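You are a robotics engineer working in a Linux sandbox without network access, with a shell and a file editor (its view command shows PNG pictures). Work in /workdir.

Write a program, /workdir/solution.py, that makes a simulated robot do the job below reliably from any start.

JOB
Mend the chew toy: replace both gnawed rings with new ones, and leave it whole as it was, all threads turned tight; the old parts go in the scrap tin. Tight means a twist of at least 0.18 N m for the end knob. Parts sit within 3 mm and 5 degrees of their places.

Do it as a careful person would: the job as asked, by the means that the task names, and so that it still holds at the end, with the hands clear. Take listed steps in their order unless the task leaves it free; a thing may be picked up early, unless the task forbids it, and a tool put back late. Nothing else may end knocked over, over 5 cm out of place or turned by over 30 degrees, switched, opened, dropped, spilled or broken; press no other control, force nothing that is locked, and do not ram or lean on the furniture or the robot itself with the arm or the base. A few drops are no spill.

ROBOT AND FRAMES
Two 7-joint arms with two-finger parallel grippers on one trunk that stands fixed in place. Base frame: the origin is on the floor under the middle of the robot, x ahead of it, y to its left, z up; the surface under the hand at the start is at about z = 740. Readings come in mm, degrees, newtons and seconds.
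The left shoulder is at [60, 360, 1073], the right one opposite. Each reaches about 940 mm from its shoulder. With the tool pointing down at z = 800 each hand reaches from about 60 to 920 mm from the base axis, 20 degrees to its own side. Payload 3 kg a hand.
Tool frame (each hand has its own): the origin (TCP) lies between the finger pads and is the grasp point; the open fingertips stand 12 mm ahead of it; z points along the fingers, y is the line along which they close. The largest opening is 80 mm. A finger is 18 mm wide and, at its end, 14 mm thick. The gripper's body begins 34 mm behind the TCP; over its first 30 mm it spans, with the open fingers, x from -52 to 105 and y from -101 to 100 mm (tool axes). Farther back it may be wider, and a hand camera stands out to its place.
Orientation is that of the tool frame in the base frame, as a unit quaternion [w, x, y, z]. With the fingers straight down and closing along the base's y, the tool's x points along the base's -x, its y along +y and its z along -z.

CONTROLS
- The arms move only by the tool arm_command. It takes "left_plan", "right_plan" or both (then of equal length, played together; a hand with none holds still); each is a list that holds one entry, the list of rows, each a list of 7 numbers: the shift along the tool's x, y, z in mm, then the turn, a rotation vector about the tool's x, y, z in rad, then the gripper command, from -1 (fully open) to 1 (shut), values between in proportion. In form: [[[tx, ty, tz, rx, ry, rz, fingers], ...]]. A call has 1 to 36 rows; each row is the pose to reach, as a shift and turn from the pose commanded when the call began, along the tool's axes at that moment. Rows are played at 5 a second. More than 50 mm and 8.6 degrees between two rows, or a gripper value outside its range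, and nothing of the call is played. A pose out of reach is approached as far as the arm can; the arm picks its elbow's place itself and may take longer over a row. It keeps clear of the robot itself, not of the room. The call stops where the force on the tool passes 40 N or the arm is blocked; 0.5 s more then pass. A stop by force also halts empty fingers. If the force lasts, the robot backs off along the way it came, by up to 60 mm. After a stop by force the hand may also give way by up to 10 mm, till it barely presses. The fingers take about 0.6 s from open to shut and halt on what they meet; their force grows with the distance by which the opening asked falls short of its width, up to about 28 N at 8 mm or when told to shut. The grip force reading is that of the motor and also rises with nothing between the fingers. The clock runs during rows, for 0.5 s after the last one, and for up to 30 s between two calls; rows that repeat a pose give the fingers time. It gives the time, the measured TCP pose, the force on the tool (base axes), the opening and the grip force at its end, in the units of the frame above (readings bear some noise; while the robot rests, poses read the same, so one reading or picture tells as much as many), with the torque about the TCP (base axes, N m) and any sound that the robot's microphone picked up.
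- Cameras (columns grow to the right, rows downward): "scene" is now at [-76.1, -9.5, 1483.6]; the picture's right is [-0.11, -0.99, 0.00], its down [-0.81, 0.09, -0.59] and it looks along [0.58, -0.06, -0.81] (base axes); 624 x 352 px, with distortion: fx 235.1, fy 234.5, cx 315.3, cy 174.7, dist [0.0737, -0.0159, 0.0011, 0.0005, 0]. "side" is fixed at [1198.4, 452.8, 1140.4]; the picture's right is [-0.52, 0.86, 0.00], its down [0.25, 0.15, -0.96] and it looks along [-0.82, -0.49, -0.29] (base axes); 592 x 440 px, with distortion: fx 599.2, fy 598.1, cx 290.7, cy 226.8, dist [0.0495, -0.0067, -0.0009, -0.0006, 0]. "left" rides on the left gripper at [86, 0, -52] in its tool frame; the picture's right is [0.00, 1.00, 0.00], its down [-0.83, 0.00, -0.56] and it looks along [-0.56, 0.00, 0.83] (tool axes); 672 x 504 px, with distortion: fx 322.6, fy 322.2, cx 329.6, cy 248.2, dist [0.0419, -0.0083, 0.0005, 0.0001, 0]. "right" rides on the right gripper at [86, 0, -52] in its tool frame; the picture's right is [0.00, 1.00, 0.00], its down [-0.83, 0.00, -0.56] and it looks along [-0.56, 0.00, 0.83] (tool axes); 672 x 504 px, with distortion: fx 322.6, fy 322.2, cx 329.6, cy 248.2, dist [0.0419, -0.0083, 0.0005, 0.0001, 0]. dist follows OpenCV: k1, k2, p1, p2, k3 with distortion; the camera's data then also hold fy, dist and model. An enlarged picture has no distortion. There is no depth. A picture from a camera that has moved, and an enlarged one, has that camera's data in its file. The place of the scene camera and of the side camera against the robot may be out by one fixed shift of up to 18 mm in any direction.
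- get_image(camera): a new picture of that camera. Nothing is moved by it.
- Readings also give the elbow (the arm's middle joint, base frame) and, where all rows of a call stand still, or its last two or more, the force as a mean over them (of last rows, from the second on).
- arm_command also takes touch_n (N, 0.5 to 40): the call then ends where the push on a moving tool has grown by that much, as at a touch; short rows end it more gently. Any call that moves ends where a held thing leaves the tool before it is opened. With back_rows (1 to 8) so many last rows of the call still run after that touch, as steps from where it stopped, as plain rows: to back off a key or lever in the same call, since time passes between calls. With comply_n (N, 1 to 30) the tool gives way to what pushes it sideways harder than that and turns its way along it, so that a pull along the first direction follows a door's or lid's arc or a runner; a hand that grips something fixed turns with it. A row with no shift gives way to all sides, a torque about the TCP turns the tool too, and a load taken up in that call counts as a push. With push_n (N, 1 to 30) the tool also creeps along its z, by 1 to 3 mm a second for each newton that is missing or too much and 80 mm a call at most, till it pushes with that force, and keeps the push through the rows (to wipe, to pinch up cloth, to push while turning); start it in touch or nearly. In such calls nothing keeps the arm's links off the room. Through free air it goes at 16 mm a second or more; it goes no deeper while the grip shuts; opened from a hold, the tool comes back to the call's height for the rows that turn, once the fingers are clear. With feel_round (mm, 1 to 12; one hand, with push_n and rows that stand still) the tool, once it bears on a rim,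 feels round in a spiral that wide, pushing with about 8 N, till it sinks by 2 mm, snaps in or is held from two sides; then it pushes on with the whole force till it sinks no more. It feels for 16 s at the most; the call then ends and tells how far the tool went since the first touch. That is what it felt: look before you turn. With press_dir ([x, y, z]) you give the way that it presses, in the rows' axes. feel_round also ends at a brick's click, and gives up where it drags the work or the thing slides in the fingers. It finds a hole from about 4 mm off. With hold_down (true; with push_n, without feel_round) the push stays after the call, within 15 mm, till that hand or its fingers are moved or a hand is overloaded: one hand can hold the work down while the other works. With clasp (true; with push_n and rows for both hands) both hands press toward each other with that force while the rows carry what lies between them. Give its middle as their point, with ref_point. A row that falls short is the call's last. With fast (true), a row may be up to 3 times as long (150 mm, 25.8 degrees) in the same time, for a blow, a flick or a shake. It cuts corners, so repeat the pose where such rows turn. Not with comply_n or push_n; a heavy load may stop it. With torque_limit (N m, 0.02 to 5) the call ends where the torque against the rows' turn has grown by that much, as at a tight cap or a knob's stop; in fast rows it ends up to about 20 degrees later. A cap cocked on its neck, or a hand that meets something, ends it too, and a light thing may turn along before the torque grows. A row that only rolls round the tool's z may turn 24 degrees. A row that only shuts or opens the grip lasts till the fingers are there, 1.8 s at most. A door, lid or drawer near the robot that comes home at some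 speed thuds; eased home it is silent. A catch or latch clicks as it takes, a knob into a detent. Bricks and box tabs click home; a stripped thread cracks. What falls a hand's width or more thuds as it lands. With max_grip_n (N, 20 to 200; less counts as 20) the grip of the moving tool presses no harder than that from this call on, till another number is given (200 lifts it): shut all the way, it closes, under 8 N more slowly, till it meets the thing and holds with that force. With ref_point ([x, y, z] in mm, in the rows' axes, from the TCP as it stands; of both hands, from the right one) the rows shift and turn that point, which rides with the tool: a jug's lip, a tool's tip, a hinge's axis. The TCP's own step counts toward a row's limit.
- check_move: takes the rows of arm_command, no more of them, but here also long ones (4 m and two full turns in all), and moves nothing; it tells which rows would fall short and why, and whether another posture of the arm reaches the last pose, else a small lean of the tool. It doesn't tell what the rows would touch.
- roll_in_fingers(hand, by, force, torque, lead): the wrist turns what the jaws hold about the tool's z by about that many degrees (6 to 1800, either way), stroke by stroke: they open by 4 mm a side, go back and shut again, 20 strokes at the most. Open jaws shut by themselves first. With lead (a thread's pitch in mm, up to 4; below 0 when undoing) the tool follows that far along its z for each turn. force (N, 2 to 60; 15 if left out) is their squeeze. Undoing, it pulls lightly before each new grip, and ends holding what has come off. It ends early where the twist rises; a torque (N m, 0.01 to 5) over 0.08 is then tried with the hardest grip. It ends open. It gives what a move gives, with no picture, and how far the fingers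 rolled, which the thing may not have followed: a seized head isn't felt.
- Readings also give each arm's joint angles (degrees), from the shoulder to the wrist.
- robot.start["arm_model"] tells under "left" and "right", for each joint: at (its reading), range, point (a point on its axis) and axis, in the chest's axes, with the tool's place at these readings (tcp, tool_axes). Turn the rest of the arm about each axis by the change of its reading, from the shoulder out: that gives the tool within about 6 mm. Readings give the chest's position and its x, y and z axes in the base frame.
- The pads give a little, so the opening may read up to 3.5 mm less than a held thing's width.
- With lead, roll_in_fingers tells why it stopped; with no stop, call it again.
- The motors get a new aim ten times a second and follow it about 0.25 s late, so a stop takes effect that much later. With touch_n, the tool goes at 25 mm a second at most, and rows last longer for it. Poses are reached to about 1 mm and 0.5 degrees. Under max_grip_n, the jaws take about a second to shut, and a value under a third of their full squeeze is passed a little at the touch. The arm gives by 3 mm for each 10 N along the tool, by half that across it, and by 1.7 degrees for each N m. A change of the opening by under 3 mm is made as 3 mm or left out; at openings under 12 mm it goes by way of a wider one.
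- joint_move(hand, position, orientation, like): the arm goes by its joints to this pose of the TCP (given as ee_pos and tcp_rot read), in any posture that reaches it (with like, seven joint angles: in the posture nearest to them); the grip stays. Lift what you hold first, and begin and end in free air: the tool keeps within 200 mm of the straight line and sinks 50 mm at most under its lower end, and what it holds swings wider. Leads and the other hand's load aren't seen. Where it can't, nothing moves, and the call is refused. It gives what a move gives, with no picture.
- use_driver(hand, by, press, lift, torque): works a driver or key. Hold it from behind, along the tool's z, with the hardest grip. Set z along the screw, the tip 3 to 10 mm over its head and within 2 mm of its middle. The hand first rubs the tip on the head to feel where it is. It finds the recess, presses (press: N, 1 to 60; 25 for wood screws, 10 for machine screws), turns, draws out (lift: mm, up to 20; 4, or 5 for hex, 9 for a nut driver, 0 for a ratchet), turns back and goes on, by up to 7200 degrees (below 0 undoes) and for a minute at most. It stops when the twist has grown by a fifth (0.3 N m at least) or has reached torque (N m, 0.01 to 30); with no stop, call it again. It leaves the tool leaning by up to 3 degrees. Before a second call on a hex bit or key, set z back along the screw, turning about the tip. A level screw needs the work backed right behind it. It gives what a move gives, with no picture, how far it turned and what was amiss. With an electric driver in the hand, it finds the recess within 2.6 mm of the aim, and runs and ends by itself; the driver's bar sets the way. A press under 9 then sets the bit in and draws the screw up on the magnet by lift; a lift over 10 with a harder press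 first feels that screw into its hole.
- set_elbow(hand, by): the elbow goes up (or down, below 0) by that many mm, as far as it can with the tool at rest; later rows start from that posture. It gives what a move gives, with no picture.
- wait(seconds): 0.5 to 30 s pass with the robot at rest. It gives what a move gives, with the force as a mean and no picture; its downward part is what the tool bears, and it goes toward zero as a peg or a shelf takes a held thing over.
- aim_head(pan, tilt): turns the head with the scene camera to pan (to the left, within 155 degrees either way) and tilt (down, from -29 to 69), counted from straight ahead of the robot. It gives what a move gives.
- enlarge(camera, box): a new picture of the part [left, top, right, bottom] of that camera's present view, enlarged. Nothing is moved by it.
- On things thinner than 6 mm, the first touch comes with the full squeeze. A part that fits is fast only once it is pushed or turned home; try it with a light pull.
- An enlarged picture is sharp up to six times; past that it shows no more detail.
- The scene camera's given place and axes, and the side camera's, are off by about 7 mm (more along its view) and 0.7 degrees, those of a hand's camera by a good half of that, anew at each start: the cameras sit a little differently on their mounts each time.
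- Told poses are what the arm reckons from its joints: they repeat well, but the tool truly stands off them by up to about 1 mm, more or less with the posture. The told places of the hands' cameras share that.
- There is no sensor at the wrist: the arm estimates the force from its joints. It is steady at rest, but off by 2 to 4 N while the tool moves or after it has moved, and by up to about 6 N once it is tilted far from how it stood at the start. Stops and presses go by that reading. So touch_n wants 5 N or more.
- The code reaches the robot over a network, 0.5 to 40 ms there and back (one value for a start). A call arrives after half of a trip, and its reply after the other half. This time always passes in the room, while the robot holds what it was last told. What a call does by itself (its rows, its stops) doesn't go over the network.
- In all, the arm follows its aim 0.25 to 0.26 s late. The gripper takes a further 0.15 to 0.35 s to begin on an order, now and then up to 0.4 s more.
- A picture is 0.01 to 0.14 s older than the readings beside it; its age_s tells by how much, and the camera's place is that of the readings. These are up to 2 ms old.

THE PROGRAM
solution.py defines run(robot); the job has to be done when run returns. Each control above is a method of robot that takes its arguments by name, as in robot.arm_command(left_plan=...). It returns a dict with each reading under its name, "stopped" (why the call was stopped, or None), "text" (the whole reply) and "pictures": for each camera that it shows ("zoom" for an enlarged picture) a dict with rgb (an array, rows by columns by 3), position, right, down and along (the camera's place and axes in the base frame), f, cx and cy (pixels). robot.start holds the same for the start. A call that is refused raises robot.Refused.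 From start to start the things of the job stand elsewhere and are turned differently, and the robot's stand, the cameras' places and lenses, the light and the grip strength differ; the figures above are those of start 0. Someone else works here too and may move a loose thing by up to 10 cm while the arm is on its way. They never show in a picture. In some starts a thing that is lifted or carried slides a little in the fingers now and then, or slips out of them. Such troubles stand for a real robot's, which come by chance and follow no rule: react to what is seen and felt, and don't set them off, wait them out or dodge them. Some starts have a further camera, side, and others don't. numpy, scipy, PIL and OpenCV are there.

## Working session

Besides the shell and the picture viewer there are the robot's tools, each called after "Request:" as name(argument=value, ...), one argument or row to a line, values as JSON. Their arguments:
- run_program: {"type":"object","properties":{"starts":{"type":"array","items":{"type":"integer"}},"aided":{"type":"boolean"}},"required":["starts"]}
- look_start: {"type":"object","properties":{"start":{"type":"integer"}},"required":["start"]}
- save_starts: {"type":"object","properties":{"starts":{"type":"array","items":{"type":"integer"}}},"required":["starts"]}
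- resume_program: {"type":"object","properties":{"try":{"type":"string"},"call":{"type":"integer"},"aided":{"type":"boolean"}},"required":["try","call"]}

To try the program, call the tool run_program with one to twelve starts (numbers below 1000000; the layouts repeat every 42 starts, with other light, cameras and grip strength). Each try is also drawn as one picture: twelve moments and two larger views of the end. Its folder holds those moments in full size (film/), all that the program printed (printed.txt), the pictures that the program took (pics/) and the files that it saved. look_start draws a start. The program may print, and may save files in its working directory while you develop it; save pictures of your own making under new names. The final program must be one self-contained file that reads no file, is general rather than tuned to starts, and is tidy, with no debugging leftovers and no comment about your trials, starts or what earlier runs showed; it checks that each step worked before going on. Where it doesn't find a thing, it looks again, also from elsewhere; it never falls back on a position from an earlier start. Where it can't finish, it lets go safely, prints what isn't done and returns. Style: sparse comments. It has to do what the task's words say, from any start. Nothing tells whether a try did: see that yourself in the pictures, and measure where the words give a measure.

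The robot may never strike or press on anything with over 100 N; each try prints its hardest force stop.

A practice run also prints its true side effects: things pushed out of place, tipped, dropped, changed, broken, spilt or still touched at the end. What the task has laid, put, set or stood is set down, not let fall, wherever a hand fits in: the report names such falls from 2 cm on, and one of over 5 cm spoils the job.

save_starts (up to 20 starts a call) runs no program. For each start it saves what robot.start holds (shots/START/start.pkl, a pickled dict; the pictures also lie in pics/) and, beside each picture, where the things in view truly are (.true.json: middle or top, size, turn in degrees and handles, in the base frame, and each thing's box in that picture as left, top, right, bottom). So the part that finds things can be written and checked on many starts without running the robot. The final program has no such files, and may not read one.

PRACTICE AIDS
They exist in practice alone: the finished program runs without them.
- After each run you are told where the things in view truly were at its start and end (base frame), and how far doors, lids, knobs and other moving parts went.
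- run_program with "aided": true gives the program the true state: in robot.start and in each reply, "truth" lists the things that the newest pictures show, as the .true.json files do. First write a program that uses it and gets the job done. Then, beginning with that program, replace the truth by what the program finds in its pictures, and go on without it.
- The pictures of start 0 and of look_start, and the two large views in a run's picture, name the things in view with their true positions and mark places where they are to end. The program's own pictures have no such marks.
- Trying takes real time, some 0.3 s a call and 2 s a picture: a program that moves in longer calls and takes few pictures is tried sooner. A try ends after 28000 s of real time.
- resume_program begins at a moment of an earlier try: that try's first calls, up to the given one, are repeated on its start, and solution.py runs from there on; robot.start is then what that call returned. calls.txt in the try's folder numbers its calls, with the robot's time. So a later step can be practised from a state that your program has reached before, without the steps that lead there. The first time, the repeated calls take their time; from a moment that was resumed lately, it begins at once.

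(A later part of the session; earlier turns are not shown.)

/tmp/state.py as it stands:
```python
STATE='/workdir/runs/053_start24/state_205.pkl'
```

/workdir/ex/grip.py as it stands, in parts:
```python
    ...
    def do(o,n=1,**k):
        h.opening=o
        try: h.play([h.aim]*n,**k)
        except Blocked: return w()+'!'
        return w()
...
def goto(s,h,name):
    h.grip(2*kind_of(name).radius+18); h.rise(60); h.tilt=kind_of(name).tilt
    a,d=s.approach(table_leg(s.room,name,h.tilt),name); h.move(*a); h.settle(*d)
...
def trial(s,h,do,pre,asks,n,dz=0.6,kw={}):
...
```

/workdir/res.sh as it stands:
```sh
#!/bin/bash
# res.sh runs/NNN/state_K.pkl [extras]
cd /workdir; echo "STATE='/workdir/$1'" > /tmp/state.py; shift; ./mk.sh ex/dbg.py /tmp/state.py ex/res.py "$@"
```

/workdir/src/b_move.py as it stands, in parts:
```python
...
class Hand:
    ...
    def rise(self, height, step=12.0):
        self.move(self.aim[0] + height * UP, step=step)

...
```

```bash
cd /workdir && cat src/a_kin.py src/b_move.py
```

```text
"""Mend the chew toy: swap its two gnawed rings for new ones and screw the end knob tight."""
import itertools
from collections import defaultdict, namedtuple
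from contextlib import suppress
from functools import cached_property, partial

import cv2
import numpy as np
from scipy import ndimage
from scipy.optimize import least_squares
from scipy.spatial import Delaunay, KDTree
from scipy.spatial.transform import Rotation

HANDS = ('left', 'right')
UP = np.array([0.0, 0.0, 1.0])
TABLE = 740.0
SIDE_LIMIT = 800.0
ATTEMPTS = 16
TOUCH = 9.0
RANDOM = np.random.default_rng(0)

CAMERA, FINGERTIP = np.array([86.0, 0.0, -52.0]), 12.0
GRIPPER_CORNERS = np.array([(x, side * y, z) for side in (1, -1)
                            for x, y, z in ((-51, 20, -39), (105, 21, -43), (-22, 101, -38), (22, 101, -38))])
PAD_FACE, PAD_HEEL = (9.0, 9.2), (8.25, -5.4)  # where a pad borders on its finger: x and y, y and z

LEAFLET_WIDTH = 420.0
LEAFLET_SLOPE = np.array([0.0, -153.0, 265.0])  # from the sheet's lower edge to its upper one
TIN_SIZE = np.array([100.0, 140.0, 22.0])
TIN_FLOOR = TABLE + 4.0

# squeeze: the opening asked for to hold it; tilt: the fingers' lean, which lets the gripper pass beside the axle;
# hold: from the TCP to its underside, as ahead, aside and up
Kind = namedtuple('Kind', 'radius height squeeze tilt hold', defaults=(48.0, (3.0, 0.0, -16.2)))
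KINDS = {'knob': Kind(28.5, 30.0, 0.0, 0.0, (0.0, 0.0, -17.0)),
         'nub': Kind(27.0, 14.0, 48.0), 'spacer': Kind(27.0, 14.0, 48.0),
         'gnawed': Kind(23.0, 14.0, 39.3), 'treat': Kind(23.0, 14.0, 39.6)}
SOFT_WIDTH, LIGHT_SQUEEZE = 41.45, 42.5  # where old rings squash below this width, new ones get this squeeze
BASE_HEIGHT, RING_HEIGHT, AXLE_HEIGHT, TOY_HEIGHT = 30.0, 14.0, 114.0, 130.0
AXLE_RADIUS, HOLE_RADIUS = 6.0, 7.0
PITCH = 1.5
THREAD_TURN = 2340.0  # degrees from the thread's start to a little past the knob's seat
OVERRUN = 35.0  # how far the whole toy turns along past that seat
STROKE = 270.0
TIGHT = 0.45  # N m as read; the reading may be off by 0.1

WOOD, OVEREXPOSED = np.array([1.0, 0.767, 0.5]), np.array([1.4, 1.28, 1.0])
COLOURS = {  # hue, its tolerance, least and greatest saturation
    'knob': (170, 40, 0.17, 1.0), 'nub': (21, 10, 0.67, 1.0), 'spacer': (270, 40, 0.25, 1.0),
    'treat': (53, 17, 0.1, 0.52), 'gnawed': (26, 4.5, 0.38, 0.7),
    'wood': (32, 6, 0.22, 0.68), 'pale': (180, 180, 0.0, 0.32)}


# ---------------------------------------------------------------- geometry

def kind_of(name):
    return KINDS[name.split()[0]]


def norm(v):
    return np.linalg.norm(v, axis=-1)


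def unit(v):
    return v / norm(v)[..., None]


def wrap(angle, period=360.0):
    return (angle + period / 2) % period - period / 2


def bearing(v):
    return np.degrees(np.arctan2(v[..., 1], v[..., 0]))


def toward(angle):
    a = np.radians(angle)
    return np.stack([np.cos(a), np.sin(a), np.zeros_like(a)], -1)


def at(xy, z):
    return np.array([xy[0], xy[1], z], float)


def spin(axis, angle):
    """Rotation matrices about one axis, for any array of angles in degrees."""
    a = np.radians(np.asarray(angle, float))[..., None, None]
    k = np.array([[0, -axis[2], axis[1]], [axis[2], 0, -axis[0]], [-axis[1], axis[0], 0]])
    return np.eye(3) + np.sin(a) * k + (1 - np.cos(a)) * (k @ k)


def tool_axes(heading, tilt):
    """Fingers leaning by tilt toward the heading, jaws level, the camera on the heading's side."""
    return spin(UP, heading) @ spin([0, 1, 0], -tilt) @ np.diag([1.0, -1.0, -1.0])


def apply(rot, v):
    return (rot @ v[..., None])[..., 0]


def angle_about(axis, u, v):
    return np.degrees(np.arctan2(np.cross(u, v) @ axis, (u * v).sum(-1) - (u @ axis) * (v @ axis)))


def two_angles(outer, inner, u, v, branch):
    """Angles about two crossing axes that take u to v; NaN where there are none."""
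    c, side = outer @ inner, np.cross(outer, inner)
    a = (v @ outer - c * (u @ inner)) / (1 - c * c)
    b = (u @ inner - c * (v @ outer)) / (1 - c * c)
    g = np.sqrt(((v * v).sum(-1) - a * a - b * b - 2 * a * b * c) / (side @ side))
    mid = a[..., None] * outer + b[..., None] * inner + branch * g[..., None] * side
    return angle_about(outer, mid, v), angle_about(inner, u, mid)


# ---------------------------------------------------------------- arm model

class Arm:
    """Kinematics of one arm in the base frame, and balls that cover its links."""

    def __init__(self, model, chest, chest_axes):
        frame = np.array(chest_axes).T
        self.zero = np.array(model['at'])
        self.low, self.high = np.array(model['range']).T
        self.point = np.array(model['point']) @ frame.T + chest
        self.axis = unit(np.array(model['axis']) @ frame.T)
        self.tcp = frame @ model['tcp'] + chest
        self.rot = Rotation.from_matrix(frame @ np.array(model['tool_axes']).T).as_matrix()
        self.shoulder = self.point[1]
        balls = self.link_balls() + [(6, self.tcp + self.rot @ c, r) for c, r in self.hand_balls()]
        self.link, self.centre, self.radius = (np.array(column) for column in zip(*balls))

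    def link_balls(self):
        shoulder, upper, elbow, wrist = self.point[1:5]
        pin, fore, knuckle = self.axis[3], self.axis[4], self.axis[5]
        fore = fore * np.sign(fore @ (wrist - elbow))
        balls = [(1, shoulder + k * self.axis[1], 62) for k in (-70, 0, 70)]
        balls += [(2, shoulder + k * (upper - shoulder), 63) for k in (0.35, 0.55, 0.75)]
        balls += [(2, elbow + k * pin, 58) for k in (-58, 0, 58)]
        balls += [(3, wrist - k * fore, 60) for k in (320, 270, 220)]
        balls += [(4, wrist - k * fore + s * knuckle, r)
                  for k, s, r in ((180, 45, 48), (130, 78, 36), (90, 86, 36), (50, 90, 38), (0, 82, 52), (0, 35, 52))]
        return balls + [(5, wrist - 5 * knuckle, 52)]

    @staticmethod
    def hand_balls():
        balls = [((0, 0, z), 49) for z in (-245, -205, -170, -140)]
        balls += [((x, 62, -120), 28) for x in (-12, 12)] + [((0, -80, -105), 24)]
        balls += [((0, y, -78), 30) for y in range(-75, 76, 30)]
        balls += [((0, y, -54), 24) for y in range(-80, 81, 20)]
        balls += [((-38, y, z), 17) for y in (-8, 8) for z in (-54, -72)]
        return balls + [((58, 0, -78), 12), ((90, 0, -60), 22)]

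    def chain(self, q):
        q = np.atleast_2d(q)
        rot, shift = np.broadcast_to(np.eye(3), (len(q), 3, 3)), np.zeros((len(q), 3))
        rots, shifts = [], []
        for j in range(7):
            step = spin(self.axis[j], q[:, j] - self.zero[j])
            shift = shift + apply(rot, self.point[j] - step @ self.point[j])
            rot = rot @ step
            rots.append(rot)
            shifts.append(shift)
        return np.stack(rots, 1), np.stack(shifts, 1)

    def forward(self, q):
        """TCP places, tool axes and ball centres for an array of postures."""
        rots, shifts = self.chain(q)
        balls = np.concatenate([(rots[:, j] @ self.centre[self.link == j].T).transpose(0, 2, 1) + shifts[:, j, None]
                                for j in range(1, 7)], 1)
        return rots[:, 6] @ self.tcp + shifts[:, 6], rots[:, 6] @ self.rot, balls

    def follow(self, q, pos, rot):
        """The postures that straight tool moves to these poses lead to, and which of them get there."""
        for _ in range(7):
            rots, shifts = self.chain(q)
            tcp = rots[:, 6] @ self.tcp + shifts[:, 6]
            turn = Rotation.from_matrix(rot @ (rots[:, 6] @ self.rot).transpose(0, 2, 1)).as_rotvec()
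            miss = np.concatenate([(pos - tcp) / 1000, turn], 1)
            axes = apply(rots, self.axis)
            jac = np.concatenate([np.cross(axes, tcp[:, None] - apply(rots, self.point) - shifts) / 1000, axes], 2)
            step = np.degrees(jac @ np.linalg.solve(jac.transpose(0, 2, 1) @ jac + 1e-5 * np.eye(6), miss[..., None]))
            size = np.abs(step).max(1)
            q = q + step[..., 0] * np.minimum(1, 15 / (size + 1e-9))
            if size.max() < 0.01:
                break
        return q, np.abs(miss).max(1) < 0.002

    def joint_room(self, q):
        return np.minimum(q - self.low, self.high - q).min(-1)

    def postures(self, pos, rot):
        """The distinct postures that reach a pose, found for a sweep of the last joint."""
        last = np.arange(self.low[6] + 2, self.high[6] - 2, 0.7)
        axis, shoulder, elbow, wrist = self.axis, self.shoulder, self.point[3], self.point[4]
        whole = rot @ self.rot.T
        back = whole @ spin(axis[6], self.zero[6] - last)
        reach = pos + whole @ (self.point[6] - self.tcp) + back @ (wrist - self.point[6]) - shoulder
        a, b = wrist - elbow, shoulder - elbow
        now = angle_about(axis[3], a, b)
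        found = []
        with np.errstate(invalid='ignore'):
            inner = np.degrees(np.arccos((a @ a + b @ b - norm(reach) ** 2) / (2 * norm(a) * norm(b))))
            t4 = now - np.sign(now) * inner
            seen = spin(axis[3], -t4) @ b - a
            for branch in (1, -1):
                t5, t6 = two_angles(axis[4], axis[5], -apply(back.transpose(0, 2, 1), reach), seen, branch)
                ok = np.isfinite(t5)
                rest = back[ok] @ spin(axis[5], -t6[ok]) @ spin(axis[4], -t5[ok]) @ spin(axis[3], -t4[ok])
                for other in (1, -1):
                    t1, t2 = two_angles(axis[0], axis[1], axis[2], rest @ axis[2], other)
                    t3 = angle_about(axis[2], axis[3], spin(axis[1], -t2) @ spin(axis[0], -t1) @ rest @ axis[3])
                    found.append(np.stack([t1, t2, t3, t4[ok], t5[ok], t6[ok], last[ok] - self.zero[6]], 1))
        middle = (self.low + self.high) / 2
        q = middle + wrap(np.concatenate(found) + self.zero - middle)
        q = q[self.joint_room(q) > 2]
        return q[np.unique(np.round(q[:, [0, 2, 4]] / 14), axis=0, return_index=True)[1]]


# ---------------------------------------------------------------- obstacles

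class Trouble(Exception):
    """A step did not work out."""


class Blocked(Trouble):
    """A move met something."""


class Leg(namedtuple('Leg', 'paths skip extra', defaults=((), 0.0))):
    """Tool paths to choose from, the things that they may come near, and their own costs."""

    def arrays(self, which):
        pos, rot = (np.array([[pose[k] for pose in path] for path in self.paths]) for k in (0, 1))
        return pos[which], rot[which], np.broadcast_to(self.extra, len(pos))[which]


Plan = namedtuple('Plan', 'cost path posture')


def level(rings):
    return TABLE + BASE_HEIGHT + rings * RING_HEIGHT


def depth_below(name, axis):
    """How far a part reaches below its centre when its axis points that way."""
    radius, height = kind_of(name)[:2]
    return (radius - 1) * norm(axis[..., :2]) + (height / 2 - 1) * np.abs(axis[..., 2]) + 1


def carry_way(start, goal, turn, bend, height, count):
    """Tool poses on a way that bends aside and keeps to a height between its ends."""
    k, line = np.arange(1, count + 1) / count, goal[0] - start[0]
    pos = start[0] + np.outer(k, line) + np.outer(bend * np.sin(np.pi * k), toward(bearing(line) + 90))
    knots = np.minimum(np.array([0, 25, 85]) / (norm(line[:2]) + 1), [0, 0.15, 0.49])
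    pos[:, 2] = np.interp(k, np.append(knots, 1 - knots[::-1]), np.repeat([start[0][2], height, goal[0][2]], 2))
    tilts = np.degrees(np.arcsin([start[1][2, 0], goal[1][2, 0]]))
    return pos, tool_axes(bearing(start[1][:, 0]) + k * turn, np.interp(k, [0, 1], tilts))


class Room:
    """Where things are known to be."""

    def __init__(self):
        self.leaflet = self.tin = None  # x, y and turn
        self.spots = {}  # the toy and the loose parts on the table
        self.scrapped = {}
        self.stack = ['nub 1', 'gnawed 1', 'spacer', 'gnawed 2', 'nub 2', 'knob']
        self.slack = 0.0  # degrees by which the knob is undone
        self.bare, self.avoided = np.zeros((0, 3)), []
        self.squashed = {}  # each part's width in the fingers
        self.mishaps = []  # tool poses at which something was in the way

    @property
    def knob_level(self):
        return level(5) + PITCH * np.clip(self.slack, 0, THREAD_TURN) / 360

    def place_of(self, name):
        return self.tin if name == 'tin' else at(self.spots[name], 0)

    def move_tin(self, place):
        place = at(place, self.tin[2] + wrap(place[2] - self.tin[2], 180))
        turn = spin(UP, place[2] - self.tin[2])[:2, :2]
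        self.scrapped = {name: place[:2] + turn @ (xy - self.tin[:2]) for name, xy in self.scrapped.items()}
        self.tin = place

    def parking(self, name):
        """Some free spots on the bare table, and how awkward each is."""
        xy, inside, spots = self.bare[:, :2], self.bare[:, 2], self.bare * [1, 1, 0] + TABLE * UP
        gap = self.gap(spots, (name,))
        cost = norm(xy - self.spots['toy']) / 60 + np.where(gap < 45, np.inf, 0)
        cost += 8 * np.clip([1 - gap / 85, 1 - self.leaflet_gap(spots) / 130, 1 - inside / 120], 0, None).sum(0)
        cost += np.clip(np.hypot(xy[:, 0], np.abs(xy[:, 1]) + 200) - 740, 0, None) / 15
        cost += sum(np.clip(4 - norm(xy - spot) / 36, 0, None) for other, spot in self.spots.items() if other != name)
        chosen, costs = [], []
        while len(chosen) < 9 + len(self.avoided) and np.isfinite(cost).any():
            chosen.append(xy[cost.argmin()])
            costs.append(cost.min() + sum(30 * (norm(chosen[-1] - spot) < 50) for spot in self.avoided))
            cost[norm(xy - chosen[-1]) < 70] = np.inf
        return chosen, costs

    def outside(self, p):
        """How far points lie outside the safe middle of the table."""
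        return KDTree(self.bare[:, :2]).query(p[..., :2])[0]

    def hazard(self, p):
        """How badly a part would land if it fell from these points."""
        return np.clip((50 - self.gap(p * [1, 1, 0] + TABLE * UP)) / 12, 0, 2) + np.clip(self.outside(p) / 12, 0, 6)

    def leaflet_gap(self, p):
        d = (p - at(self.leaflet, TABLE)) @ spin(UP, self.leaflet[2])
        beyond = np.maximum(np.abs(d[..., 0]) - LEAFLET_WIDTH / 2, 0)
        top = LEAFLET_SLOPE[1:]
        gaps = []
        for low in (np.zeros(2), np.array([top[0], 0])):
            k = np.clip((d[..., 1:] - low) @ (top - low) / norm(top - low) ** 2, 0, 1)
            gaps.append(norm(d[..., 1:] - low - k[..., None] * (top - low)))
        return np.hypot(beyond, np.minimum(*gaps))

    def tin_gap(self, p):
        """Distance from the tin; inside it, the distance from its wall, below 0."""
        d = np.abs((p - at(self.tin, TABLE)) @ spin(UP, self.tin[2])) - TIN_SIZE * [0.5, 0.5, 1]
        outside = norm(np.maximum(d, 0))
        return np.where(outside > 0, outside, d[..., :2].max(-1))

    def gap(self, p, skip=()):
        """Distance of points from the nearest thing that stands on the table."""
        if not len(self.bare):
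            return np.maximum(p[..., 2] - TABLE - LEAFLET_SLOPE[2], 200 - p[..., 0])
        gaps = [self.leaflet_gap(p) - 5]
< truncated lines 330-362 >
...0
        self.sag = 0.0  # how much lower than usual the held part reaches
        self.jolted = False
        self.aim = self.pose
        self.rest = self.joints

    def reading(self, key):
        return np.array(self.link.state[f'{self.name}_{key}'], float)

    @property
    def pose(self):
        return self.reading('ee_pos'), Rotation.from_quat(np.roll(self.reading('tcp_rot'), -1)).as_matrix()

    @property
    def joints(self):
        return self.reading('joint angles')

    @property
    def width(self):
        return float(self.reading('gripper_width'))

    @property
    def heading(self):
        return bearing(self.pose[1][:, 0])

    @property
    def resting(self):
        return np.abs(self.joints - self.rest).max() < 8

    @property
    def holding(self):
        return self.width > 30 and self.reading('gripper_force') > 0.8

    def underside(self, name):
        """Where a part's underside is when it is held as it should be."""
        return self.pose[0] + spin(UP, self.heading) @ kind_of(name).hold

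    def balls(self, q):
        """Centres and radii of the balls round the arm, then those round the fingers and their load."""
        pos, rot, body = self.arm.forward(q)
        half = self.opening / 2
        tips = [((0, side * (half + y), z), 11) for side in (1, -1) for y, z in ((7, 4), (14, -14), (20, -28))]
        if self.part:
            tips.append(((0, 0, 3), kind_of(self.part).radius))
        centres, radii = (np.array(column, float) for column in zip(*tips))
        return (body, self.arm.radius), (pos[:, None] + centres @ rot.transpose(0, 2, 1), radii)

    def clearance(self, q, skip=(), other=None):
        """Room round each posture. What is skipped may be neared by the gripper, not by the arm."""
        (body, radius), (tips, tip_radius) = self.balls(q)
        hand = self.arm.link == 6
        height = body[..., 2] - radius - TABLE
        gaps = [self.room.gap(body[:, ~hand]) - radius[~hand],
                self.room.gap(body[:, hand], skip) - radius[hand],
                2 * (self.room.gap(tips, skip) - tip_radius) - 6,
                height[:, ~hand] + 5,
                np.hypot(body[..., 0] + 90, body[..., 1]) - radius - 90,
                SIDE_LIMIT - np.abs(body[..., 1]) - radius]
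        if 'table' not in skip:
            gaps += [height[:, hand] + 10, tips[..., 2] - tip_radius - TABLE + 10]
        theirs = self.other.arm.forward(self.other.joints if other is None else other)[2][0]
        square = (body ** 2).sum(-1)[..., None] + (theirs ** 2).sum(-1) - 2 * body @ theirs.T
        apart = np.sqrt(np.maximum(square, 0)) - self.other.arm.radius
        if 'hands' in skip:
            apart[:, np.outer(hand, hand)] = np.inf
        return np.concatenate(gaps + [0.7 * (apart.min(-1) - radius) - 12], 1).min(1)

    def strain(self, q, skip=(), other=None):
        """How near postures come to a collision, a joint's end or the full stretch; 100 and more is too near."""
        gap, room = self.clearance(q, skip, other), self.arm.joint_room(q)
        cost = (12 * np.clip(1 - gap / 70, 0, None) ** 3 + 1.5 * np.clip(16 - gap, 0, None)
                + 6 * np.clip(1 - room / 25, 0, None) ** 2 + 6 * np.clip((60 - q[:, 3]) / 25, 0, None) ** 2
                + (np.abs(q[:, [0, 1, 2, 4]]) / [110, 130, 110, 130]) ** 2 @ np.ones(4))
        return cost + 100 * ((gap < -9) | (room < 3) | (q[:, 3] < 34))

    def trace(self, q, pos, rot, skip, other=None):
        """Follows a row of poses from each posture; gives the last postures and the worst strain on each way."""
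        q, worst = q.copy(), np.zeros(len(q))
        for k in range(pos.shape[1]):
            live = worst < 100
            if live.any():
                q[live], reached = self.arm.follow(q[live], pos[live, k], rot[live, k])
                worst[live] = np.maximum(worst[live], self.strain(q[live], skip, other) + 100 * ~reached)
        return q, np.where(worst < 100, worst, np.inf)

    def plan(self, leg, other=None, near=None):
        """The easiest of a leg's paths and the posture to begin it in, or None."""
        starts = [self.arm.postures(*path[0]) for path in leg.paths]
        which = np.repeat(np.arange(len(starts)), [len(s) for s in starts])
        if not len(which):
            return None
        q, (pos, rot, extra) = np.concatenate(starts), leg.arrays(which)
        cost = self.trace(q, pos, rot, leg.skip, other)[1] + extra + self.room.bad_luck(pos, rot)
        cost += norm(q - self.joints) / 90 if near is None else norm(q - near) / 30
        best = cost.argmin()
        return Plan(cost[best], leg.paths[which[best]], q[best]) if np.isfinite(cost[best]) else None

    def carry(self, leg, limit):
        """Takes the held part level, low and round other things to one of a leg's paths, and gives that path."""
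        choices = []
        for index, path in enumerate(leg.paths):
            turns = wrap(bearing(path[0][1][:, 0]) - self.heading) + np.array([0, 360, -360])
            choices += itertools.product([index], turns[np.abs(turns) < (200 if self.tilt else 330)],
                                         (0, 50, -50, 110, -110), TABLE + np.array([50, 95, 160]))
        pos, rot = map(np.array, zip(*(carry_way(self.aim, leg.paths[k][0], *how, 16) for k, *how in choices)))
        turn = np.degrees(Rotation.from_matrix(rot[:, 0].transpose(0, 2, 1) @ rot[:, 1]).magnitude())
        pace = np.maximum(norm(np.gradient(pos, axis=1)) / 22, turn[:, None] / 7)
        *path, extra = leg.arrays([choice[0] for choice in choices])
        cost = extra + (pace * (self.room.hazard(pos) + (pos[..., 2] - TABLE) / 500)).sum(1)
        cost += 3 * self.room.hazard(path[0][:, 0]) + self.room.bad_luck(*path)
        for batch in np.array_split(cost.argsort(), 8):
            if cost[batch[0]] > limit:
                break
            q, worst = self.trace(np.tile(self.joints, (len(batch), 1)), pos[batch], rot[batch], ('table',))
            cost[batch] += np.maximum(worst, self.trace(q, path[0][batch], path[1][batch], leg.skip)[1])
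            limit = min(limit, cost[batch].min())
        best = cost.argmin()
        if cost[best] > limit:
            return None
        index, *how = choices[best]
        self.play(list(zip(*carry_way(self.aim, leg.paths[index][0], *how, int(16 * pace[best].max()) + 1))))
        return leg.paths[index]

    def reach(self, pos, rot):
        plan = self.plan(Leg([[(pos, rot)]]))
        if plan is None:
            raise Trouble(f'the {self.name} arm has no room')
        return plan.posture

    def route(self, goal, barred):
        """Postures that lead clear of everything to the goal. The margin tapers off toward a tight end."""
        start = self.joints
        raised = np.linspace(start, goal, 4)
        pos, rot, _ = self.arm.forward(raised)
        given = self.clearance(raised[::3]) - 4
        barred = [posture for posture in barred if norm(raised[::3] - posture).min() > 22]

        def free(a, b, margin):
            q = np.linspace(a, b, int(np.abs(b - a).max() / 2) + 2)
            if any(norm(q - posture).min() < 20 for posture in barred):
                return False
            away = norm(self.arm.forward(q)[0][:, None] - pos[::3])
            return (self.clearance(q) >= np.minimum(margin, (given + margin * away / 400).min(1))).all()

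        inward = unit((self.arm.shoulder - pos) * [1, 1, 0])
        vias = [raised.mean(0)]
        for rise in (30, 70, 120, 190, 280):
            raised, _ = self.arm.follow(raised, pos + rise * (UP + 0.15 * inward), rot)
            vias += list(raised[[0, 3, 1, 2]])
        for margin in (45, 32, 22):
            way = self.join(start, goal, vias, partial(free, margin=margin))
            if way:
                return way
        raise Trouble(f'no clear way for the {self.name} arm')

    def join(self, start, goal, vias, free):
        """Grows ways from both ends, by the given postures and then by random ones, till they meet."""
        trees = [[[start]], [[goal]]]
        for count in range(400):
            tree = trees[count % 2]
            via = vias[count] if count < len(vias) else RANDOM.normal(tree[RANDOM.integers(len(tree))][-1], 14)
            via = np.clip(via, self.arm.low + 5, self.arm.high - 5)
            if self.strain(via[None])[0] > 25:
                continue
            met = []
            for tree in trees:
                for way in [tree[0]] + sorted(tree[1:], key=lambda way: norm(way[-1] - via))[:2]:
                    if free(way[-1], via):
                        tree.append(way + [via])
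                        met.append(way)
                        break
            if len(met) == 2:
                rest, way = met[0][1:] + [via] + met[1][::-1], [start]
                while rest:
                    skip = next((k for k in range(len(rest) - 1, 0, -1) if free(way[-1], rest[k])), 0)
                    way, rest = way + [rest[skip]], rest[skip + 1:]
                return way[1:]
        return None

    def travel(self, goal):
        """Goes to a posture in short joint moves, so that the arm stays on the checked way."""
        barred = []
        for _ in range(5):
            try:
                for via in self.route(goal, barred):
                    steps = int(np.abs(via - self.joints).max() / 50) + 1
                    for q in np.linspace(self.joints, via, steps + 1)[1:]:
                        self.joint_move(q)
                return
            except Blocked:
                barred += [q, (q + self.joints) / 2]
                self.rise(25)
        raise Trouble(f'the {self.name} arm could not get through')

    def retire(self):
        if not self.resting:
            self.travel(self.rest)

    def joint_move(self, q):
        pos, rot, _ = self.arm.forward(q)
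        quat = np.roll(Rotation.from_matrix(rot[0]).as_quat(), 1)
        reply = self.link.call('joint_move', hand=self.name, position=pos[0].tolist(),
                               orientation=quat.tolist(), like=q.tolist())
        self.aim = self.pose if reply['stopped'] else (pos[0], rot[0])
        self.check_load()
        if reply['stopped']:
            raise Blocked(reply['stopped'])

    def check_load(self):
        if self.part and not self.holding:
            self.link.call('wait', seconds=1)
            if not self.holding:
                self.part = None
                raise Trouble('the part left the fingers')

    def play(self, poses, nip=0.0, **options):
        for first in range(0, len(poses), 36):
            origin, axes = self.aim
            chunk = poses[first:first + 36]
            rows = [[*((pos - origin) @ axes).tolist(), *Rotation.from_matrix(axes.T @ rot).as_rotvec().tolist(),
                     float(np.clip(1 - self.opening / 40, -1, 1))] for pos, rot in chunk]
            rows[0][6] += nip / 40
            reply = self.link.call('arm_command', **{f'{self.name}_plan': [rows]}, **options)
            short = 'out of reach' in reply['text']
            self.aim = self.pose if reply['stopped'] or short else chunk[-1]
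            self.check_load()
            if reply['stopped'] or norm(self.aim[0] - chunk[-1][0]) > 5:
                raise Blocked(reply['stopped'] or 'a pose is out of reach')

    def move(self, pos, rot=None, step=25.0, turn=7.0, **options):
        """A straight move of the tool, by so many mm and degrees a row."""
        origin, axes = self.aim
        twist = Rotation.from_matrix(axes.T @ (axes if rot is None else rot)).as_rotvec()
        count = int(max(norm(pos - origin) / step, np.degrees(norm(twist)) / turn)) + 1
        self.play([(origin + k * (pos - origin), axes @ Rotation.from_rotvec(k * twist).as_matrix())
                   for k in np.arange(1, count + 1) / count], **options)

    def settle(self, pos, rot):
        """A careful move, then a correction for what the readings say is missing."""
        self.move(pos, rot, step=5, touch_n=TOUCH)
        for _ in range(2):
            miss = pos - self.pose[0]
            if norm(miss) > 0.5:
                self.move(self.aim[0] + np.clip(0.8 * miss, -2, 2))

    def lower(self, depth, step):
        """Goes down till it touches; tells whether that was about the whole way."""
        goal = self.aim[0] - depth * UP
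        with suppress(Blocked):
            self.move(goal, step=step, touch_n=TOUCH)
        return self.pose[0][2] < goal[2] + step

    def coax_down(self, z):
        """Lowers to a height, going on in small circles where it catches; tells whether it got there."""
        angles = np.arange(60, 721, 60)
        spiral = 1.3 * toward(angles) * (angles < 720)[:, None] - np.outer(angles / 120, UP)
        for _ in range(2):
            if self.lower(self.aim[0][2] - z, step=5):
                return True
            pos, rot = self.aim
            with suppress(Blocked):
                self.play([(pos + shift, rot) for shift in spiral], touch_n=TOUCH + 3)
        return self.lower(self.aim[0][2] - z, step=5)

    def rise(self, height, step=12.0):
        self.move(self.aim[0] + height * UP, step=step)

    def twist(self, angle, pitch=0.0):
        """Turns the upright tool about its own axis, anticlockwise from above, following a thread."""
        pos, rot = self.aim
        count = int(abs(angle) / 22) + 1
        self.play([(pos + pitch * a / 360 * UP, rot @ spin(UP, -a)) for a in angle * np.arange(1, count + 1) / count])

    def press(self, force):
        """Bears down on the spot with about that force; gives how far the aim was shifted for it."""
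        origin, spot, idle = self.aim[0], self.pose[0], self.reading('contact_force')[2]
        for _ in range(7):
            missing = force - abs(self.reading('contact_force')[2] - idle)
            drift = (spot - self.pose[0])[:2]
            if missing < 2.5 and norm(drift) < 0.6:
                break
            self.move(self.aim[0] + at(drift, -np.clip(0.35 * missing, 0, 4)))
        return self.aim[0] - origin

    def grip(self, opening):
        self.opening = opening
        self.play([self.aim] * 2)
        return self.width

    def pinch(self, opening):
        """The lightest grip: it is eased off before the jaws get there, so they don't drive on into soft food."""
        self.grip(opening + 5.5)
        self.opening, (pos, rot) = opening, self.aim
        self.play([(pos - 0.6 * rot[:, 2], rot), (pos, rot)] * 3, nip=1.0)

    def release(self, slack):
        self.part = None
        self.grip(min(self.width + slack, 80))


class Link:
    """The robot's calls and its newest readings."""

    def __init__(self, robot):
        self.robot, self.state = robot, robot.start

    def call(self, control, **arguments):
        try:
            reply = getattr(self.robot, control)(**arguments)
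        except self.robot.Refused as refusal:
            raise Blocked(str(refusal)) from refusal
        if 'clock' in reply:
            self.state = reply
        return reply
```

```bash
cd /workdir && cat src/f_job.py
```

```text
# ---------------------------------------------------------------- ways to things

Way = namedtuple('Way', 'cost tilt legs')


def grip_path(name, xy, heading, tilt, stations, lean=0.0):
    """Tool poses for a held part; a station tells how far short of the spot its underside is, and how high."""
    hold = spin(UP, heading) @ spin([0, 1, 0], lean) @ kind_of(name).hold
    return [(at(xy, z) - short * toward(heading) - hold, tool_axes(heading, tilt - lean)) for short, z in stations]


def table_leg(room, name, tilt):
    """Where room is scarce, a ring may be taken nearer to the fingertips."""
    grips = np.array(list(itertools.product(range(0, 360, 10), [0] if name == 'knob' else [0, 5])))
    return Leg([grip_path(name, room.spots[name], heading, tilt, [(short, TABLE + 50), (short, TABLE)])
                for heading, short in grips], (name, 'table'), 2.0 * grips[:, 1])


def parking_leg(room, name, tilt):
    spots, costs = room.parking(name)
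    headings, stations = range(0, 360, 30), ((55, TABLE + 50), (0, TABLE + 50), (0, TABLE))
    return Leg([grip_path(name, xy, heading, tilt, stations) for xy in spots for heading in headings],
               (name, 'table'), np.repeat(costs, len(headings)))


def axle_leg(room, name, tilt):
    if name == 'knob':
        return screw_leg(room, 1 if name in room.stack else -1)
    high, rings = TABLE + AXLE_HEIGHT + 14, len(room.stack) - (name in room.stack)
    stations = (64, high), (0, high), (0, level(rings))
    return Leg([grip_path(name, room.spots['toy'], heading, tilt, stations) for heading in range(0, 360, 10)], ('toy',))


def screw_leg(room, way):
    """Down to the knob and through one stroke."""
    paths = []
    for heading in range(0, 360, 12):
        paths.append(grip_path('knob', room.spots['toy'], heading, 0, [(45, level(5) + 50), (0, level(5) + 50)]))
        for turn in np.linspace(0, STROKE, 7):
            paths[-1] += grip_path('knob', room.spots['toy'], heading + way * turn, 0, [(0, level(5))])
    return Leg(paths, ('toy',))


def tin_leg(room, name, tilt):
    """Along the tin's length the fingers fit inside it; across, they let go from a little higher."""
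    ends = [room.tin[:2] + side * 29 * toward(room.tin[2] + 90)[:2] for side in (1, -1)]
    for taken in room.scrapped.values():
        ends = [max(ends, key=lambda xy: norm(xy - taken))]
    paths, extra = [], []
    for xy, turn in itertools.product(ends, range(0, 360, 15)):
        heading, across, high = room.tin[2] + turn, abs(wrap(turn - 90, 180)) > 30, TIN_FLOOR + 45
        paths.append(grip_path(name, room.tin, heading, tilt, [(95, high + 45), (50, high + 10)], 12)
                     + grip_path(name, xy, heading, tilt, [(0, high), (0, TIN_FLOOR + 6 + 11 * across)], 12))
        extra.append(15.0 * across)
    return Leg(paths, ('tin', 'table'), np.array(extra))


def righting_leg(room, name, lie, tilt):
    """Grips on a tumbled part that bring it upright, or from its head onto its side, once the fingers have the tilt."""
    paths, extra, tcp = [], [], lie.centre + 8 * UP
    reach = kind_of(name).radius + 9
    tips = np.array([(x, side * y, FINGERTIP) for x in (-9, 9) for y in (reach, reach + 7, reach + 14) for side in (1, -1)])
    for heading, lean in itertools.product(range(0, 360, 15), range(-36, 67, 6)):
        _, y, z = tool_axes(heading, lean).T
        skew, y = y @ lie.axis, unit(y - (y @ lie.axis) * lie.axis)
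        x = unit(np.cross(y, z))
        rot = np.column_stack([x, y, np.cross(x, y)])
        left = np.degrees(np.arccos(0.999 * tool_axes(0, tilt)[2] @ rot.T @ lie.axis))
        left = abs(left - 90) if lie.axis[2] < -0.3 else left
        corners = tcp + np.vstack([tips, GRIPPER_CORNERS]) @ rot.T
        walls = np.abs(room.tin_gap(corners)).min()
        if abs(skew) < 0.4 and left < 20 and corners[:, 2].min() > TABLE + 1:
            paths.append([(tcp + 60 * UP, rot), (tcp, rot), (tcp + 60 * UP, tool_axes(heading, lean))])
            extra.append(left / 3 + 10 * abs(skew) + 5 * max(6 - walls, 0))
    return Leg(paths, ('tin', 'table'), np.array(extra))


def meeting(hand):
    """Where a hand is to hold the toy by its knob, and the other hand's way to the base there."""
    pos, rot = hand.aim
    inward = unit((hand.other.arm.shoulder - pos) * [1, 1, 0])
    best = None
    for shift, lift in itertools.product((0, 70, 140, 210), (52, 70, 100)):
        extra = shift / 15 + lift / 4
        if best and best[1].cost < extra:
            continue
        site = pos + shift * inward + lift * UP
        held, reached = hand.arm.follow(hand.joints[None], site[None], rot[None])
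        base = at(site, TABLE + lift + BASE_HEIGHT / 2)
        if not reached[0] or hand.strain(held, ('toy',))[0] > 20 or hand.room.gap(base, ('toy',)) < 45:
            continue
        paths = [[(base - back * toward(heading) + up * UP, tool_axes(heading, 88))
                  for back, up in ((170, 35), (100, 10), (50, 0), (3, 0))] for heading in range(0, 360, 10)]
        plan = hand.other.plan(Leg(paths, ('toy', 'hands'), extra), held[0])
        if plan and (best is None or plan.cost < best[1].cost):
            best = site, plan
    if best is None:
        raise Trouble('the second hand cannot get at the toy')
    return best


# ---------------------------------------------------------------- the job

class Job:
    """Each step tells whether it is done, and picks up from the known state when it is run again."""

    def __init__(self, robot):
        self.link, self.room = Link(robot), Room()
        self.hands = [Hand(self.link, self.room, name) for name in HANDS]
        self.hands[0].other, self.hands[1].other = self.hands[::-1]
        self.hand = self.hands[0]
        self.eyes = Eyes(self.link, self.room)

    def steps(self):
        yield 'find the parts', self.survey
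        for name, goal in (('knob', 'table'), ('nub 2', 'table'), ('gnawed 2', 'tin'), ('spacer', 'table'),
                           ('gnawed 1', 'tin'), ('treat 1', 'axle'), ('spacer', 'axle'), ('treat 2', 'axle'),
                           ('nub 2', 'axle')):
            yield f'move {name} to the {goal}', partial(self.bring, name, goal)
        yield 'screw the knob on tight', lambda: self.bring('knob', 'axle') and self.screw_down() and self.make_tight()

    def persist(self, step):
        reasons = ['it does not take']
        for _ in range(ATTEMPTS):
            try:
                if step():
                    return
            except Trouble as trouble:
                reasons.append(str(trouble))
                if isinstance(trouble, Blocked):
                    self.room.mishaps.append(self.hand.pose)
                    self.hand.jolted = True
                self.back_off()
                if reasons.count(reasons[-1]) > 3:
                    break
        raise Trouble(reasons[-1])

    def back_off(self):
        """Takes the hand up into free air, with its part if that is a loose one."""
        hand = self.hand
        for _ in range(2):
            with suppress(Trouble):
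                if hand.part in self.room.stack or (hand.part is None and hand.width < 60):
                    hand.release(14)
                at_toy = 'toy' in self.room.spots and norm(hand.aim[0][:2] - self.room.spots['toy']) < 70
                missing = TABLE + (165 if at_toy else 65) - hand.aim[0][2]
                if missing > 3:
                    hand.rise(missing, step=8)
                if hand.part is None:
                    hand.grip(76)
                return

    def withdraw(self):
        """Sets down what is still held and takes both hands away."""
        with suppress(Trouble):
            self.persist(lambda: self.hand.part is None or self.park(self.hand.part))
        if self.hand.part:
            with suppress(Trouble):
                self.hand.lower(self.hand.underside(self.hand.part)[2] - TABLE, step=5)
                self.hand.release(14)
            self.back_off()
        for hand in (self.hand, self.hand.other):
            with suppress(Trouble):
                hand.retire()

    def survey(self):
        for hand, side in zip(self.hands, (1, -1)):
            hand.rest = hand.reach(np.array([380, side * 450, TABLE + 410]), tool_axes(180, 0))
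            self.eyes.look(hand)
        self.hand.other.retire()
        self.eyes.look(self.hand.other)
        return self.eyes.survey(self.hand)

    def choose(self, ways, right_cost=3.0):
        """Takes the easiest way and hand, and sends the other hand off; gives the posture for the second leg."""
        least, best = np.inf, None
        for way, (hand, cost) in itertools.product(ways, zip(self.hands, (0.0, right_cost))):
            cost, postures = cost + way.cost + 2.0 * hand.resting, [None]
            for leg in way.legs[::-1]:
                plan = hand.plan(leg, hand.other.rest, postures[-1]) if cost < least else None
                cost += plan.cost if plan else np.inf
                postures.append(plan and plan.posture)
            if cost < least:
                least, best = cost, (hand, way.tilt, postures[-2])
        if best is None:
            raise Trouble('neither hand gets there')
        self.hand, self.hand.tilt, later = best
        self.hand.other.retire()
        return later

    def approach(self, leg, thing=None, near=None):
        """Goes to the start of a leg and gives its path, shifted to where the thing is seen from there."""
        plan = self.hand.plan(leg, near=near)
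        if plan is None:
            raise Trouble(f'the {thing or "table"} is out of reach')
        path = self.hand.part and self.hand.carry(leg, plan.cost + 70)
        if not path:
            self.hand.travel(plan.posture)
        shift = at(self.eyes.spot(self.hand, thing), 0) if thing else 0
        return [(pos + shift, rot) for pos, rot in path or plan.path]

    # ------------------------------------------------------------ moving parts

    def holder_of(self, name):
        holders = {'axle': self.room.stack, 'table': self.room.spots, 'tin': self.room.scrapped, 'hand': [self.hand.part]}
        return next((holder for holder, names in holders.items() if name in names), None)

    def bring(self, name, goal):
        """Takes a part to its goal, or to a free spot from where another grip or hand gets it there."""
        leg, put = {'table': (parking_leg, self.park), 'tin': (tin_leg, self.scrap),
                    'axle': (axle_leg, self.start_knob if name == 'knob' else self.thread)}[goal]
        if self.holder_of(name) is None:
            self.recover(name)
        if self.holder_of(name) not in (goal, 'hand'):
            self.take(name, leg)
        if self.holder_of(name) == 'hand':
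            hand, tilt = self.hand, kind_of(name).tilt
            direct = hand.tilt == tilt and not hand.jolted and hand.plan(leg(self.room, name, tilt))
            (put if direct else self.park)(name)
        return self.holder_of(name) == goal

    def recover(self, name):
        """Finds a part that got away: on the table, on the axle or in the tin."""
        room, hand, tilt = self.room, self.hand, kind_of(name).tilt
        near = hand.pose[0][:2]
        if self.eyes.note(self.eyes.look(hand), name, near, 120):
            return
        if norm(near - room.spots['toy']) < 90:
            self.choose([Way(0, tilt, [axle_leg(room, name, tilt)])])
            self.approach(axle_leg(room, name, tilt))
            if self.eyes.tops_axle(self.hand, name):
                room.stack.append(name)
                return
        if name.startswith('gnawed') and self.eyes.new_in_tin(self.eyes.look_down(self.hand, room.tin, 250), name):
            return
        lie = self.eyes.locate(self.hand, name, near)
        if name.startswith('gnawed') and room.tin_gap(at(lie.centre, TABLE)) < -12:
            room.scrapped[name] = lie.centre[:2]
        elif lie.axis[2] > 0.99 and lie.centre[2] < TABLE + kind_of(name).height and room.tin_gap(lie.centre) > 0:
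            room.spots[name] = lie.centre[:2]
        else:
            self.set_right(name, lie)

    def set_right(self, name, lie):
        """Picks up a part that has tumbled, turns it and puts it on a free spot."""
        room = self.room
        self.open_for(name)
        later = self.choose([Way(0, tilt, (righting_leg(room, name, lie, tilt), parking_leg(room, name, tilt)))
                             for tilt in (24.0, 52.0, 38.0, 8.0, -8.0, -24.0)])
        hand = self.hand
        above, (pos, rot), level_jaws = self.approach(righting_leg(room, name, lie, hand.tilt), near=later)
        hand.settle(pos + 35 * UP, rot)
        hand.lower(35, step=4)
        self.close_on(name)
        turn = tool_axes(0, hand.tilt) @ rot.T
        hand.sag = max(turn[2] @ (pos - lie.centre) + depth_below(name, turn @ lie.axis) + kind_of(name).hold[2], 0)
        hand.move(*above, step=8)
        hand.move(*level_jaws)

    def open_for(self, name):
        for hand in self.hands:
            hand.opening = 2 * kind_of(name).radius + 18

    def take(self, name, goal_leg):
        room, kind, on_axle = self.room, kind_of(name), name in self.room.stack
        source = axle_leg if on_axle else table_leg
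        ways = [(0, kind.tilt, goal_leg), (15, kind.tilt, parking_leg)]
        if kind.tilt and not on_axle:
            ways += [(18, tilt, parking_leg) for tilt in (24.0, 0.0, 52.0)]
            room.avoided.append(room.spots[name])
        self.open_for(name)
        later = self.choose([Way(cost, tilt, (source(room, name, tilt), leg(room, name, tilt)))
                             for cost, tilt, leg in ways])
        path = self.approach(source(room, name, self.hand.tilt), 'toy' if on_axle else name, later)
        (self.pick_up if not on_axle else self.unscrew if name == 'knob' else self.pull_off)(name, path)

    def close_on(self, name):
        """Grips a part, a little deeper if it has given way."""
        hand, kind = self.hand, kind_of(name)
        grips = [partial(hand.grip, kind.squeeze - deeper) for deeper in (0, 3.5)]
        if name.startswith('treat') and np.mean([self.room.squashed[f'gnawed {k}'] for k in (1, 2)]) < SOFT_WIDTH:
            grips = [partial(hand.pinch, LIGHT_SQUEEZE)] * 3 + grips
        for grip in grips:
            with suppress(Blocked):
                grip()
            if hand.reading('gripper_force') > 3 and -9 < hand.width - 2 * kind.radius < 3:
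                hand.part, hand.sag, hand.jolted = name, 0.0, False
                self.room.squashed[name] = hand.width
                return
        raise Blocked(f'the fingers missed {name}')

    def pick_up(self, name, path):
        above, down = path
        self.hand.move(*above)
        self.hand.settle(*down)
        self.close_on(name)
        del self.room.spots[name]
        self.hand.move(*above, step=10)

    def pull_off(self, name, path):
        hand, (aside, above, down) = self.hand, path
        hand.move(*above)
        hand.settle(*down)
        self.close_on(name)
        self.room.stack.pop()
        hand.rise(above[0][2] - down[0][2], step=6)
        hand.move(*aside)

    def set_down(self, path):
        """Lowers the held part by touch, since it may have slid down in the fingers."""
        hand, z = self.hand, path[-1][0][2] + self.hand.sag + 0.7
        hand.move(*path[-2])
        hand.lower(hand.aim[0][2] - z, step=5)
        if hand.pose[0][2] > z + 0.5 * kind_of(hand.part).height + 10:
            raise Blocked(f'something is in the way of {hand.part}')

    def park(self, name):
        room, hand = self.room, self.hand
        path = self.approach(parking_leg(room, name, hand.tilt))
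        xy = (path[-1][0] + hand.underside(name) - hand.pose[0])[:2]
        if not self.eyes.vacant(hand, xy):
            room.avoided.append(xy)
            return False
        self.set_down(path)
        if name == 'knob':
            self.leave_knob()
        else:
            hand.release(14)
        hand.move(*path[-2], step=15)
        return self.eyes.note(self.eyes.look(hand), name, xy, 30)

    def scrap(self, name):
        hand = self.hand
        path = self.approach(tin_leg(self.room, name, hand.tilt), 'tin')
        self.set_down(path)
        hand.release(8)
        hand.move(*path[-2], step=15)
        self.eyes.new_in_tin(self.eyes.look(hand), name)

    def thread(self, name):
        hand = self.hand
        aside, (pos, rot), down = self.approach(axle_leg(self.room, name, hand.tilt), 'toy')
        pos = pos - self.eyes.ring_offset(hand)
        hand.move(pos, rot)
        hand.settle(pos - 9 * UP, rot)
        if not hand.coax_down(down[0][2] + 1):
            raise Blocked(f'{name} does not go down the axle')
        hand.release(14)
        hand.rise(pos[2] - hand.aim[0][2])
        hand.move(*aside)
        if self.eyes.tops_axle(hand, name):
            self.room.stack.append(name)

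    # ------------------------------------------------------------ the knob

    def seize_knob(self, pos, rot):
        self.hand.settle(pos + (self.room.knob_level - level(5)) * UP, rot)
        self.close_on('knob')

    def leave_knob(self):
        """Lets go of the knob. If it hangs on a pad, it is rocked off against what it stands on."""
        hand, (pos, rot) = self.hand, self.hand.aim
        for lean in (15, -15, 20, -20, 0):
            hand.release(14)
            if not self.eyes.knob_clings(hand):
                return
            hand.move(pos + 8 * UP, rot @ spin([0, 1, 0], lean), step=3)
            hand.move(pos - 12 * UP, step=1.5)
            hand.move(pos, rot, step=3)
            self.close_on('knob')
        raise Trouble('the knob hangs on a finger')

    def stroke(self, angle):
        """Turns the held knob while pressing the toy down, so that the table holds its base."""
        hand = self.hand
        bend = hand.press(min(0.55 * hand.reading('gripper_force'), 18))
        hand.twist(np.sign(angle) * 4, PITCH)
        hand.twist(angle - np.sign(angle) * 4, PITCH)
        self.room.slack += angle
        hand.move(hand.aim[0] - bend, step=5)

    def knob_lifts_off(self):
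        """Lifts the knob a little; if the toy comes along, it is set back."""
        before = self.eyes.spacer_height(self.hand)
        self.hand.rise(7, step=3)
        if self.eyes.spacer_height(self.hand) - before < 2.8:
            return True
        self.hand.rise(-7, step=3)
        return False

    def unscrew(self, name, path):
        hand, room = self.hand, self.room
        hand.move(*path[1])
        while room.slack < 2.5 * THREAD_TURN:
            self.seize_knob(*path[2])
            self.stroke(STROKE)
            if room.slack > THREAD_TURN and self.knob_lifts_off():
                room.stack.remove(name)
                room.slack = THREAD_TURN
                hand.rise(33, step=8)
                return
            hand.release(14)
            hand.twist(-STROKE)
        raise Trouble('the knob does not come off')

    def start_knob(self, name):
        """Sets the knob on the axle and turns it till the thread takes."""
        hand, room = self.hand, self.room
        path = self.approach(screw_leg(room, -1), 'toy')
        hand.move(*path[1])
        hand.settle(path[2][0] + 26 * UP, path[2][1])
        if not hand.lower(16, step=3):
            raise Blocked('the knob does not go onto the axle')
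        for _ in range(2):
            room.slack = THREAD_TURN
            self.stroke(-STROKE)
            if not self.knob_lifts_off():
                room.stack.append(name)
                self.leave_knob()
                hand.move(path[1][0], step=8)
                hand.twist(STROKE)
                return
            hand.twist(STROKE)
            hand.rise(-7, step=3)
        raise Blocked('the thread does not take')

    def screw_down(self):
        hand, room = self.hand, self.room
        if room.slack <= 0:
            return True
        path = self.approach(screw_leg(room, -1), 'toy')
        hand.move(*path[1])
        while room.slack > 0:
            angle = min(room.slack, STROKE)
            self.seize_knob(*path[2])
            self.stroke(-angle)
            if room.slack > 0:
                hand.release(14)
            else:
                self.leave_knob()
            hand.twist(angle)
        hand.move(*path[1], step=12)
        gap = self.knob_gap()
        room.slack = 360 * gap / PITCH if gap > 2 else 0
        return room.slack == 0

    def knob_gap(self):
        """How far the knob stands above its seat, as felt with the fingertips."""
        hand, above, seat = self.hand, self.hand.aim, TABLE + TOY_HEIGHT + FINGERTIP
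        hand.opening = 16
        hand.move(at(above[0], seat + 13), step=2)
        hand.lower(22, step=2)
        gap = hand.pose[0][2] - seat
        hand.move(*above, step=12)
        return gap

    def make_tight(self):
        """The table can't hold the base against the last twist, so the toy is lifted into the other hand for it."""
        self.choose([Way(0, 0.0, [screw_leg(self.room, -1)])], right_cost=-25)
        hand, helper = self.hand, self.hand.other
        hand.opening, helper.opening = 76, 80
        path = self.approach(screw_leg(self.room, -1), 'toy')
        hand.move(*path[1])
        hand.twist(-STROKE / 2)
        self.seize_knob(*path[5])
        (pos, rot), (site, plan) = hand.aim, meeting(hand)
        helper.travel(plan.posture)
        hand.move(at(pos, site[2]), step=8)
        hand.move(site, step=15)
        turn = wrap(bearing(plan.path[0][1][:, 2]) + 20 - hand.heading, 180)
        hand.twist(turn)
        tight = False
        with suppress(Blocked):
            tight = self.twist_against(helper, plan.path)
        with suppress(Blocked):
            helper.grip(80)
            for pose in plan.path[-2::-1]:
                helper.move(*pose)
        hand.twist(tight * OVERRUN - turn)
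        hand.move(at(pos, site[2]), step=15)
        hand.move(pos + 10 * UP, step=10)
        hand.move(pos - UP, step=3)
        self.leave_knob()
        hand.rise(50)
        helper.retire()
        self.room.slack = 0 if tight else 2 * STROKE
        return self.eyes.note(self.eyes.look(hand), 'toy', pos, 30) and tight

    def twist_against(self, helper, path):
        hand = self.hand
        for pose in path[1:-1]:
            helper.move(*pose)
            hand.check_load()
        helper.settle(*path[-1])
        if abs(helper.grip(0) - 2 * kind_of('knob').radius) > 3.5:
            raise Blocked('the second hand missed the base')
        idle = max(hand.reading('ft_torque')[2], 0)
        for _ in range(45):
            hand.twist(-0.9, PITCH)
            if hand.reading('ft_torque')[2] - idle > TIGHT:
                return True
        return False


def run(robot):
    job = Job(robot)
    steps = list(job.steps())
    try:
        while steps:
            job.persist(steps[0][1])
            del steps[0]
        print('The chew toy is mended.')
    except Trouble as trouble:
        print(f'Not done, since {trouble}:', '; '.join(what for what, _ in steps))
    job.withdraw()
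```

```bash
cd /workdir && cat > ex/tmp.py <<'EOF'

def TEST(s,h,do):
    ramp=lambda a,n=22:list(np.linspace(-5,a,n))+[a]*4
    do(64,1)
    trial(s,h,do,8,ramp(4.0),10)
    h.rise(60)
    goto(s,h,'treat 2')
    trial(s,h,do,8,ramp(3.0),10)
EOF
./res.sh runs/053_start24/state_205.pkl ex/grip.py ex/tmp.py && echo ok; sed -n 1,400p src/b_move.py | sed -n '110,150p'
```

```text
ok
        """Distance of points from the nearest thing that stands on the table."""
        if not len(self.bare):
            return np.maximum(p[..., 2] - TABLE - LEAFLET_SLOPE[2], 200 - p[..., 0])
        gaps = [self.leaflet_gap(p) - 5]
        if 'tin' not in skip:
            gaps.append(self.tin_gap(p))
        for xy, radius, height in self.drums(skip):
            gaps.append(np.hypot(np.maximum(norm(p[..., :2] - xy) - radius, 0),
                                 np.maximum(p[..., 2] - TABLE - height, 0)))
        return np.min(gaps, 0)

    def drums(self, skip=()):
        """The round things on the table, each as place, radius and height."""
        for name, xy in self.spots.items():
            if name == 'toy' and name not in skip:
                yield xy, kind_of('knob').radius, BASE_HEIGHT + sum(kind_of(part).height for part in self.stack)
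                yield xy, AXLE_RADIUS + 4, AXLE_HEIGHT + 4
            elif name not in skip:
                yield xy, *kind_of(name)[:2]

    def bad_luck(self, pos, rot):
        """A cost for tool paths that pass where something was in the way before."""
        return sum(12.0 * ((norm(pos - p) < 60) & ((rot * r).sum((-1, -2)) > 2.8)).any(1) for p, r in self.mishaps)


# ---------------------------------------------------------------- one hand

class Hand:
    """Plans and runs the moves of one arm."""

    def __init__(self, link, room, name):
        start = link.robot.start
        self.link, self.room, self.name = link, room, name
        self.arm = Arm(start['arm_model'][name], np.array(start['chest position']), start['chest axes'])
        self.other = None
        self.opening = self.width
        self.part, self.tilt = None, 0.0
        self.sag = 0.0  # how much lower than usual the held part reaches
        self.jolted = False
        self.aim = self.pose
        self.rest = self.joints
```

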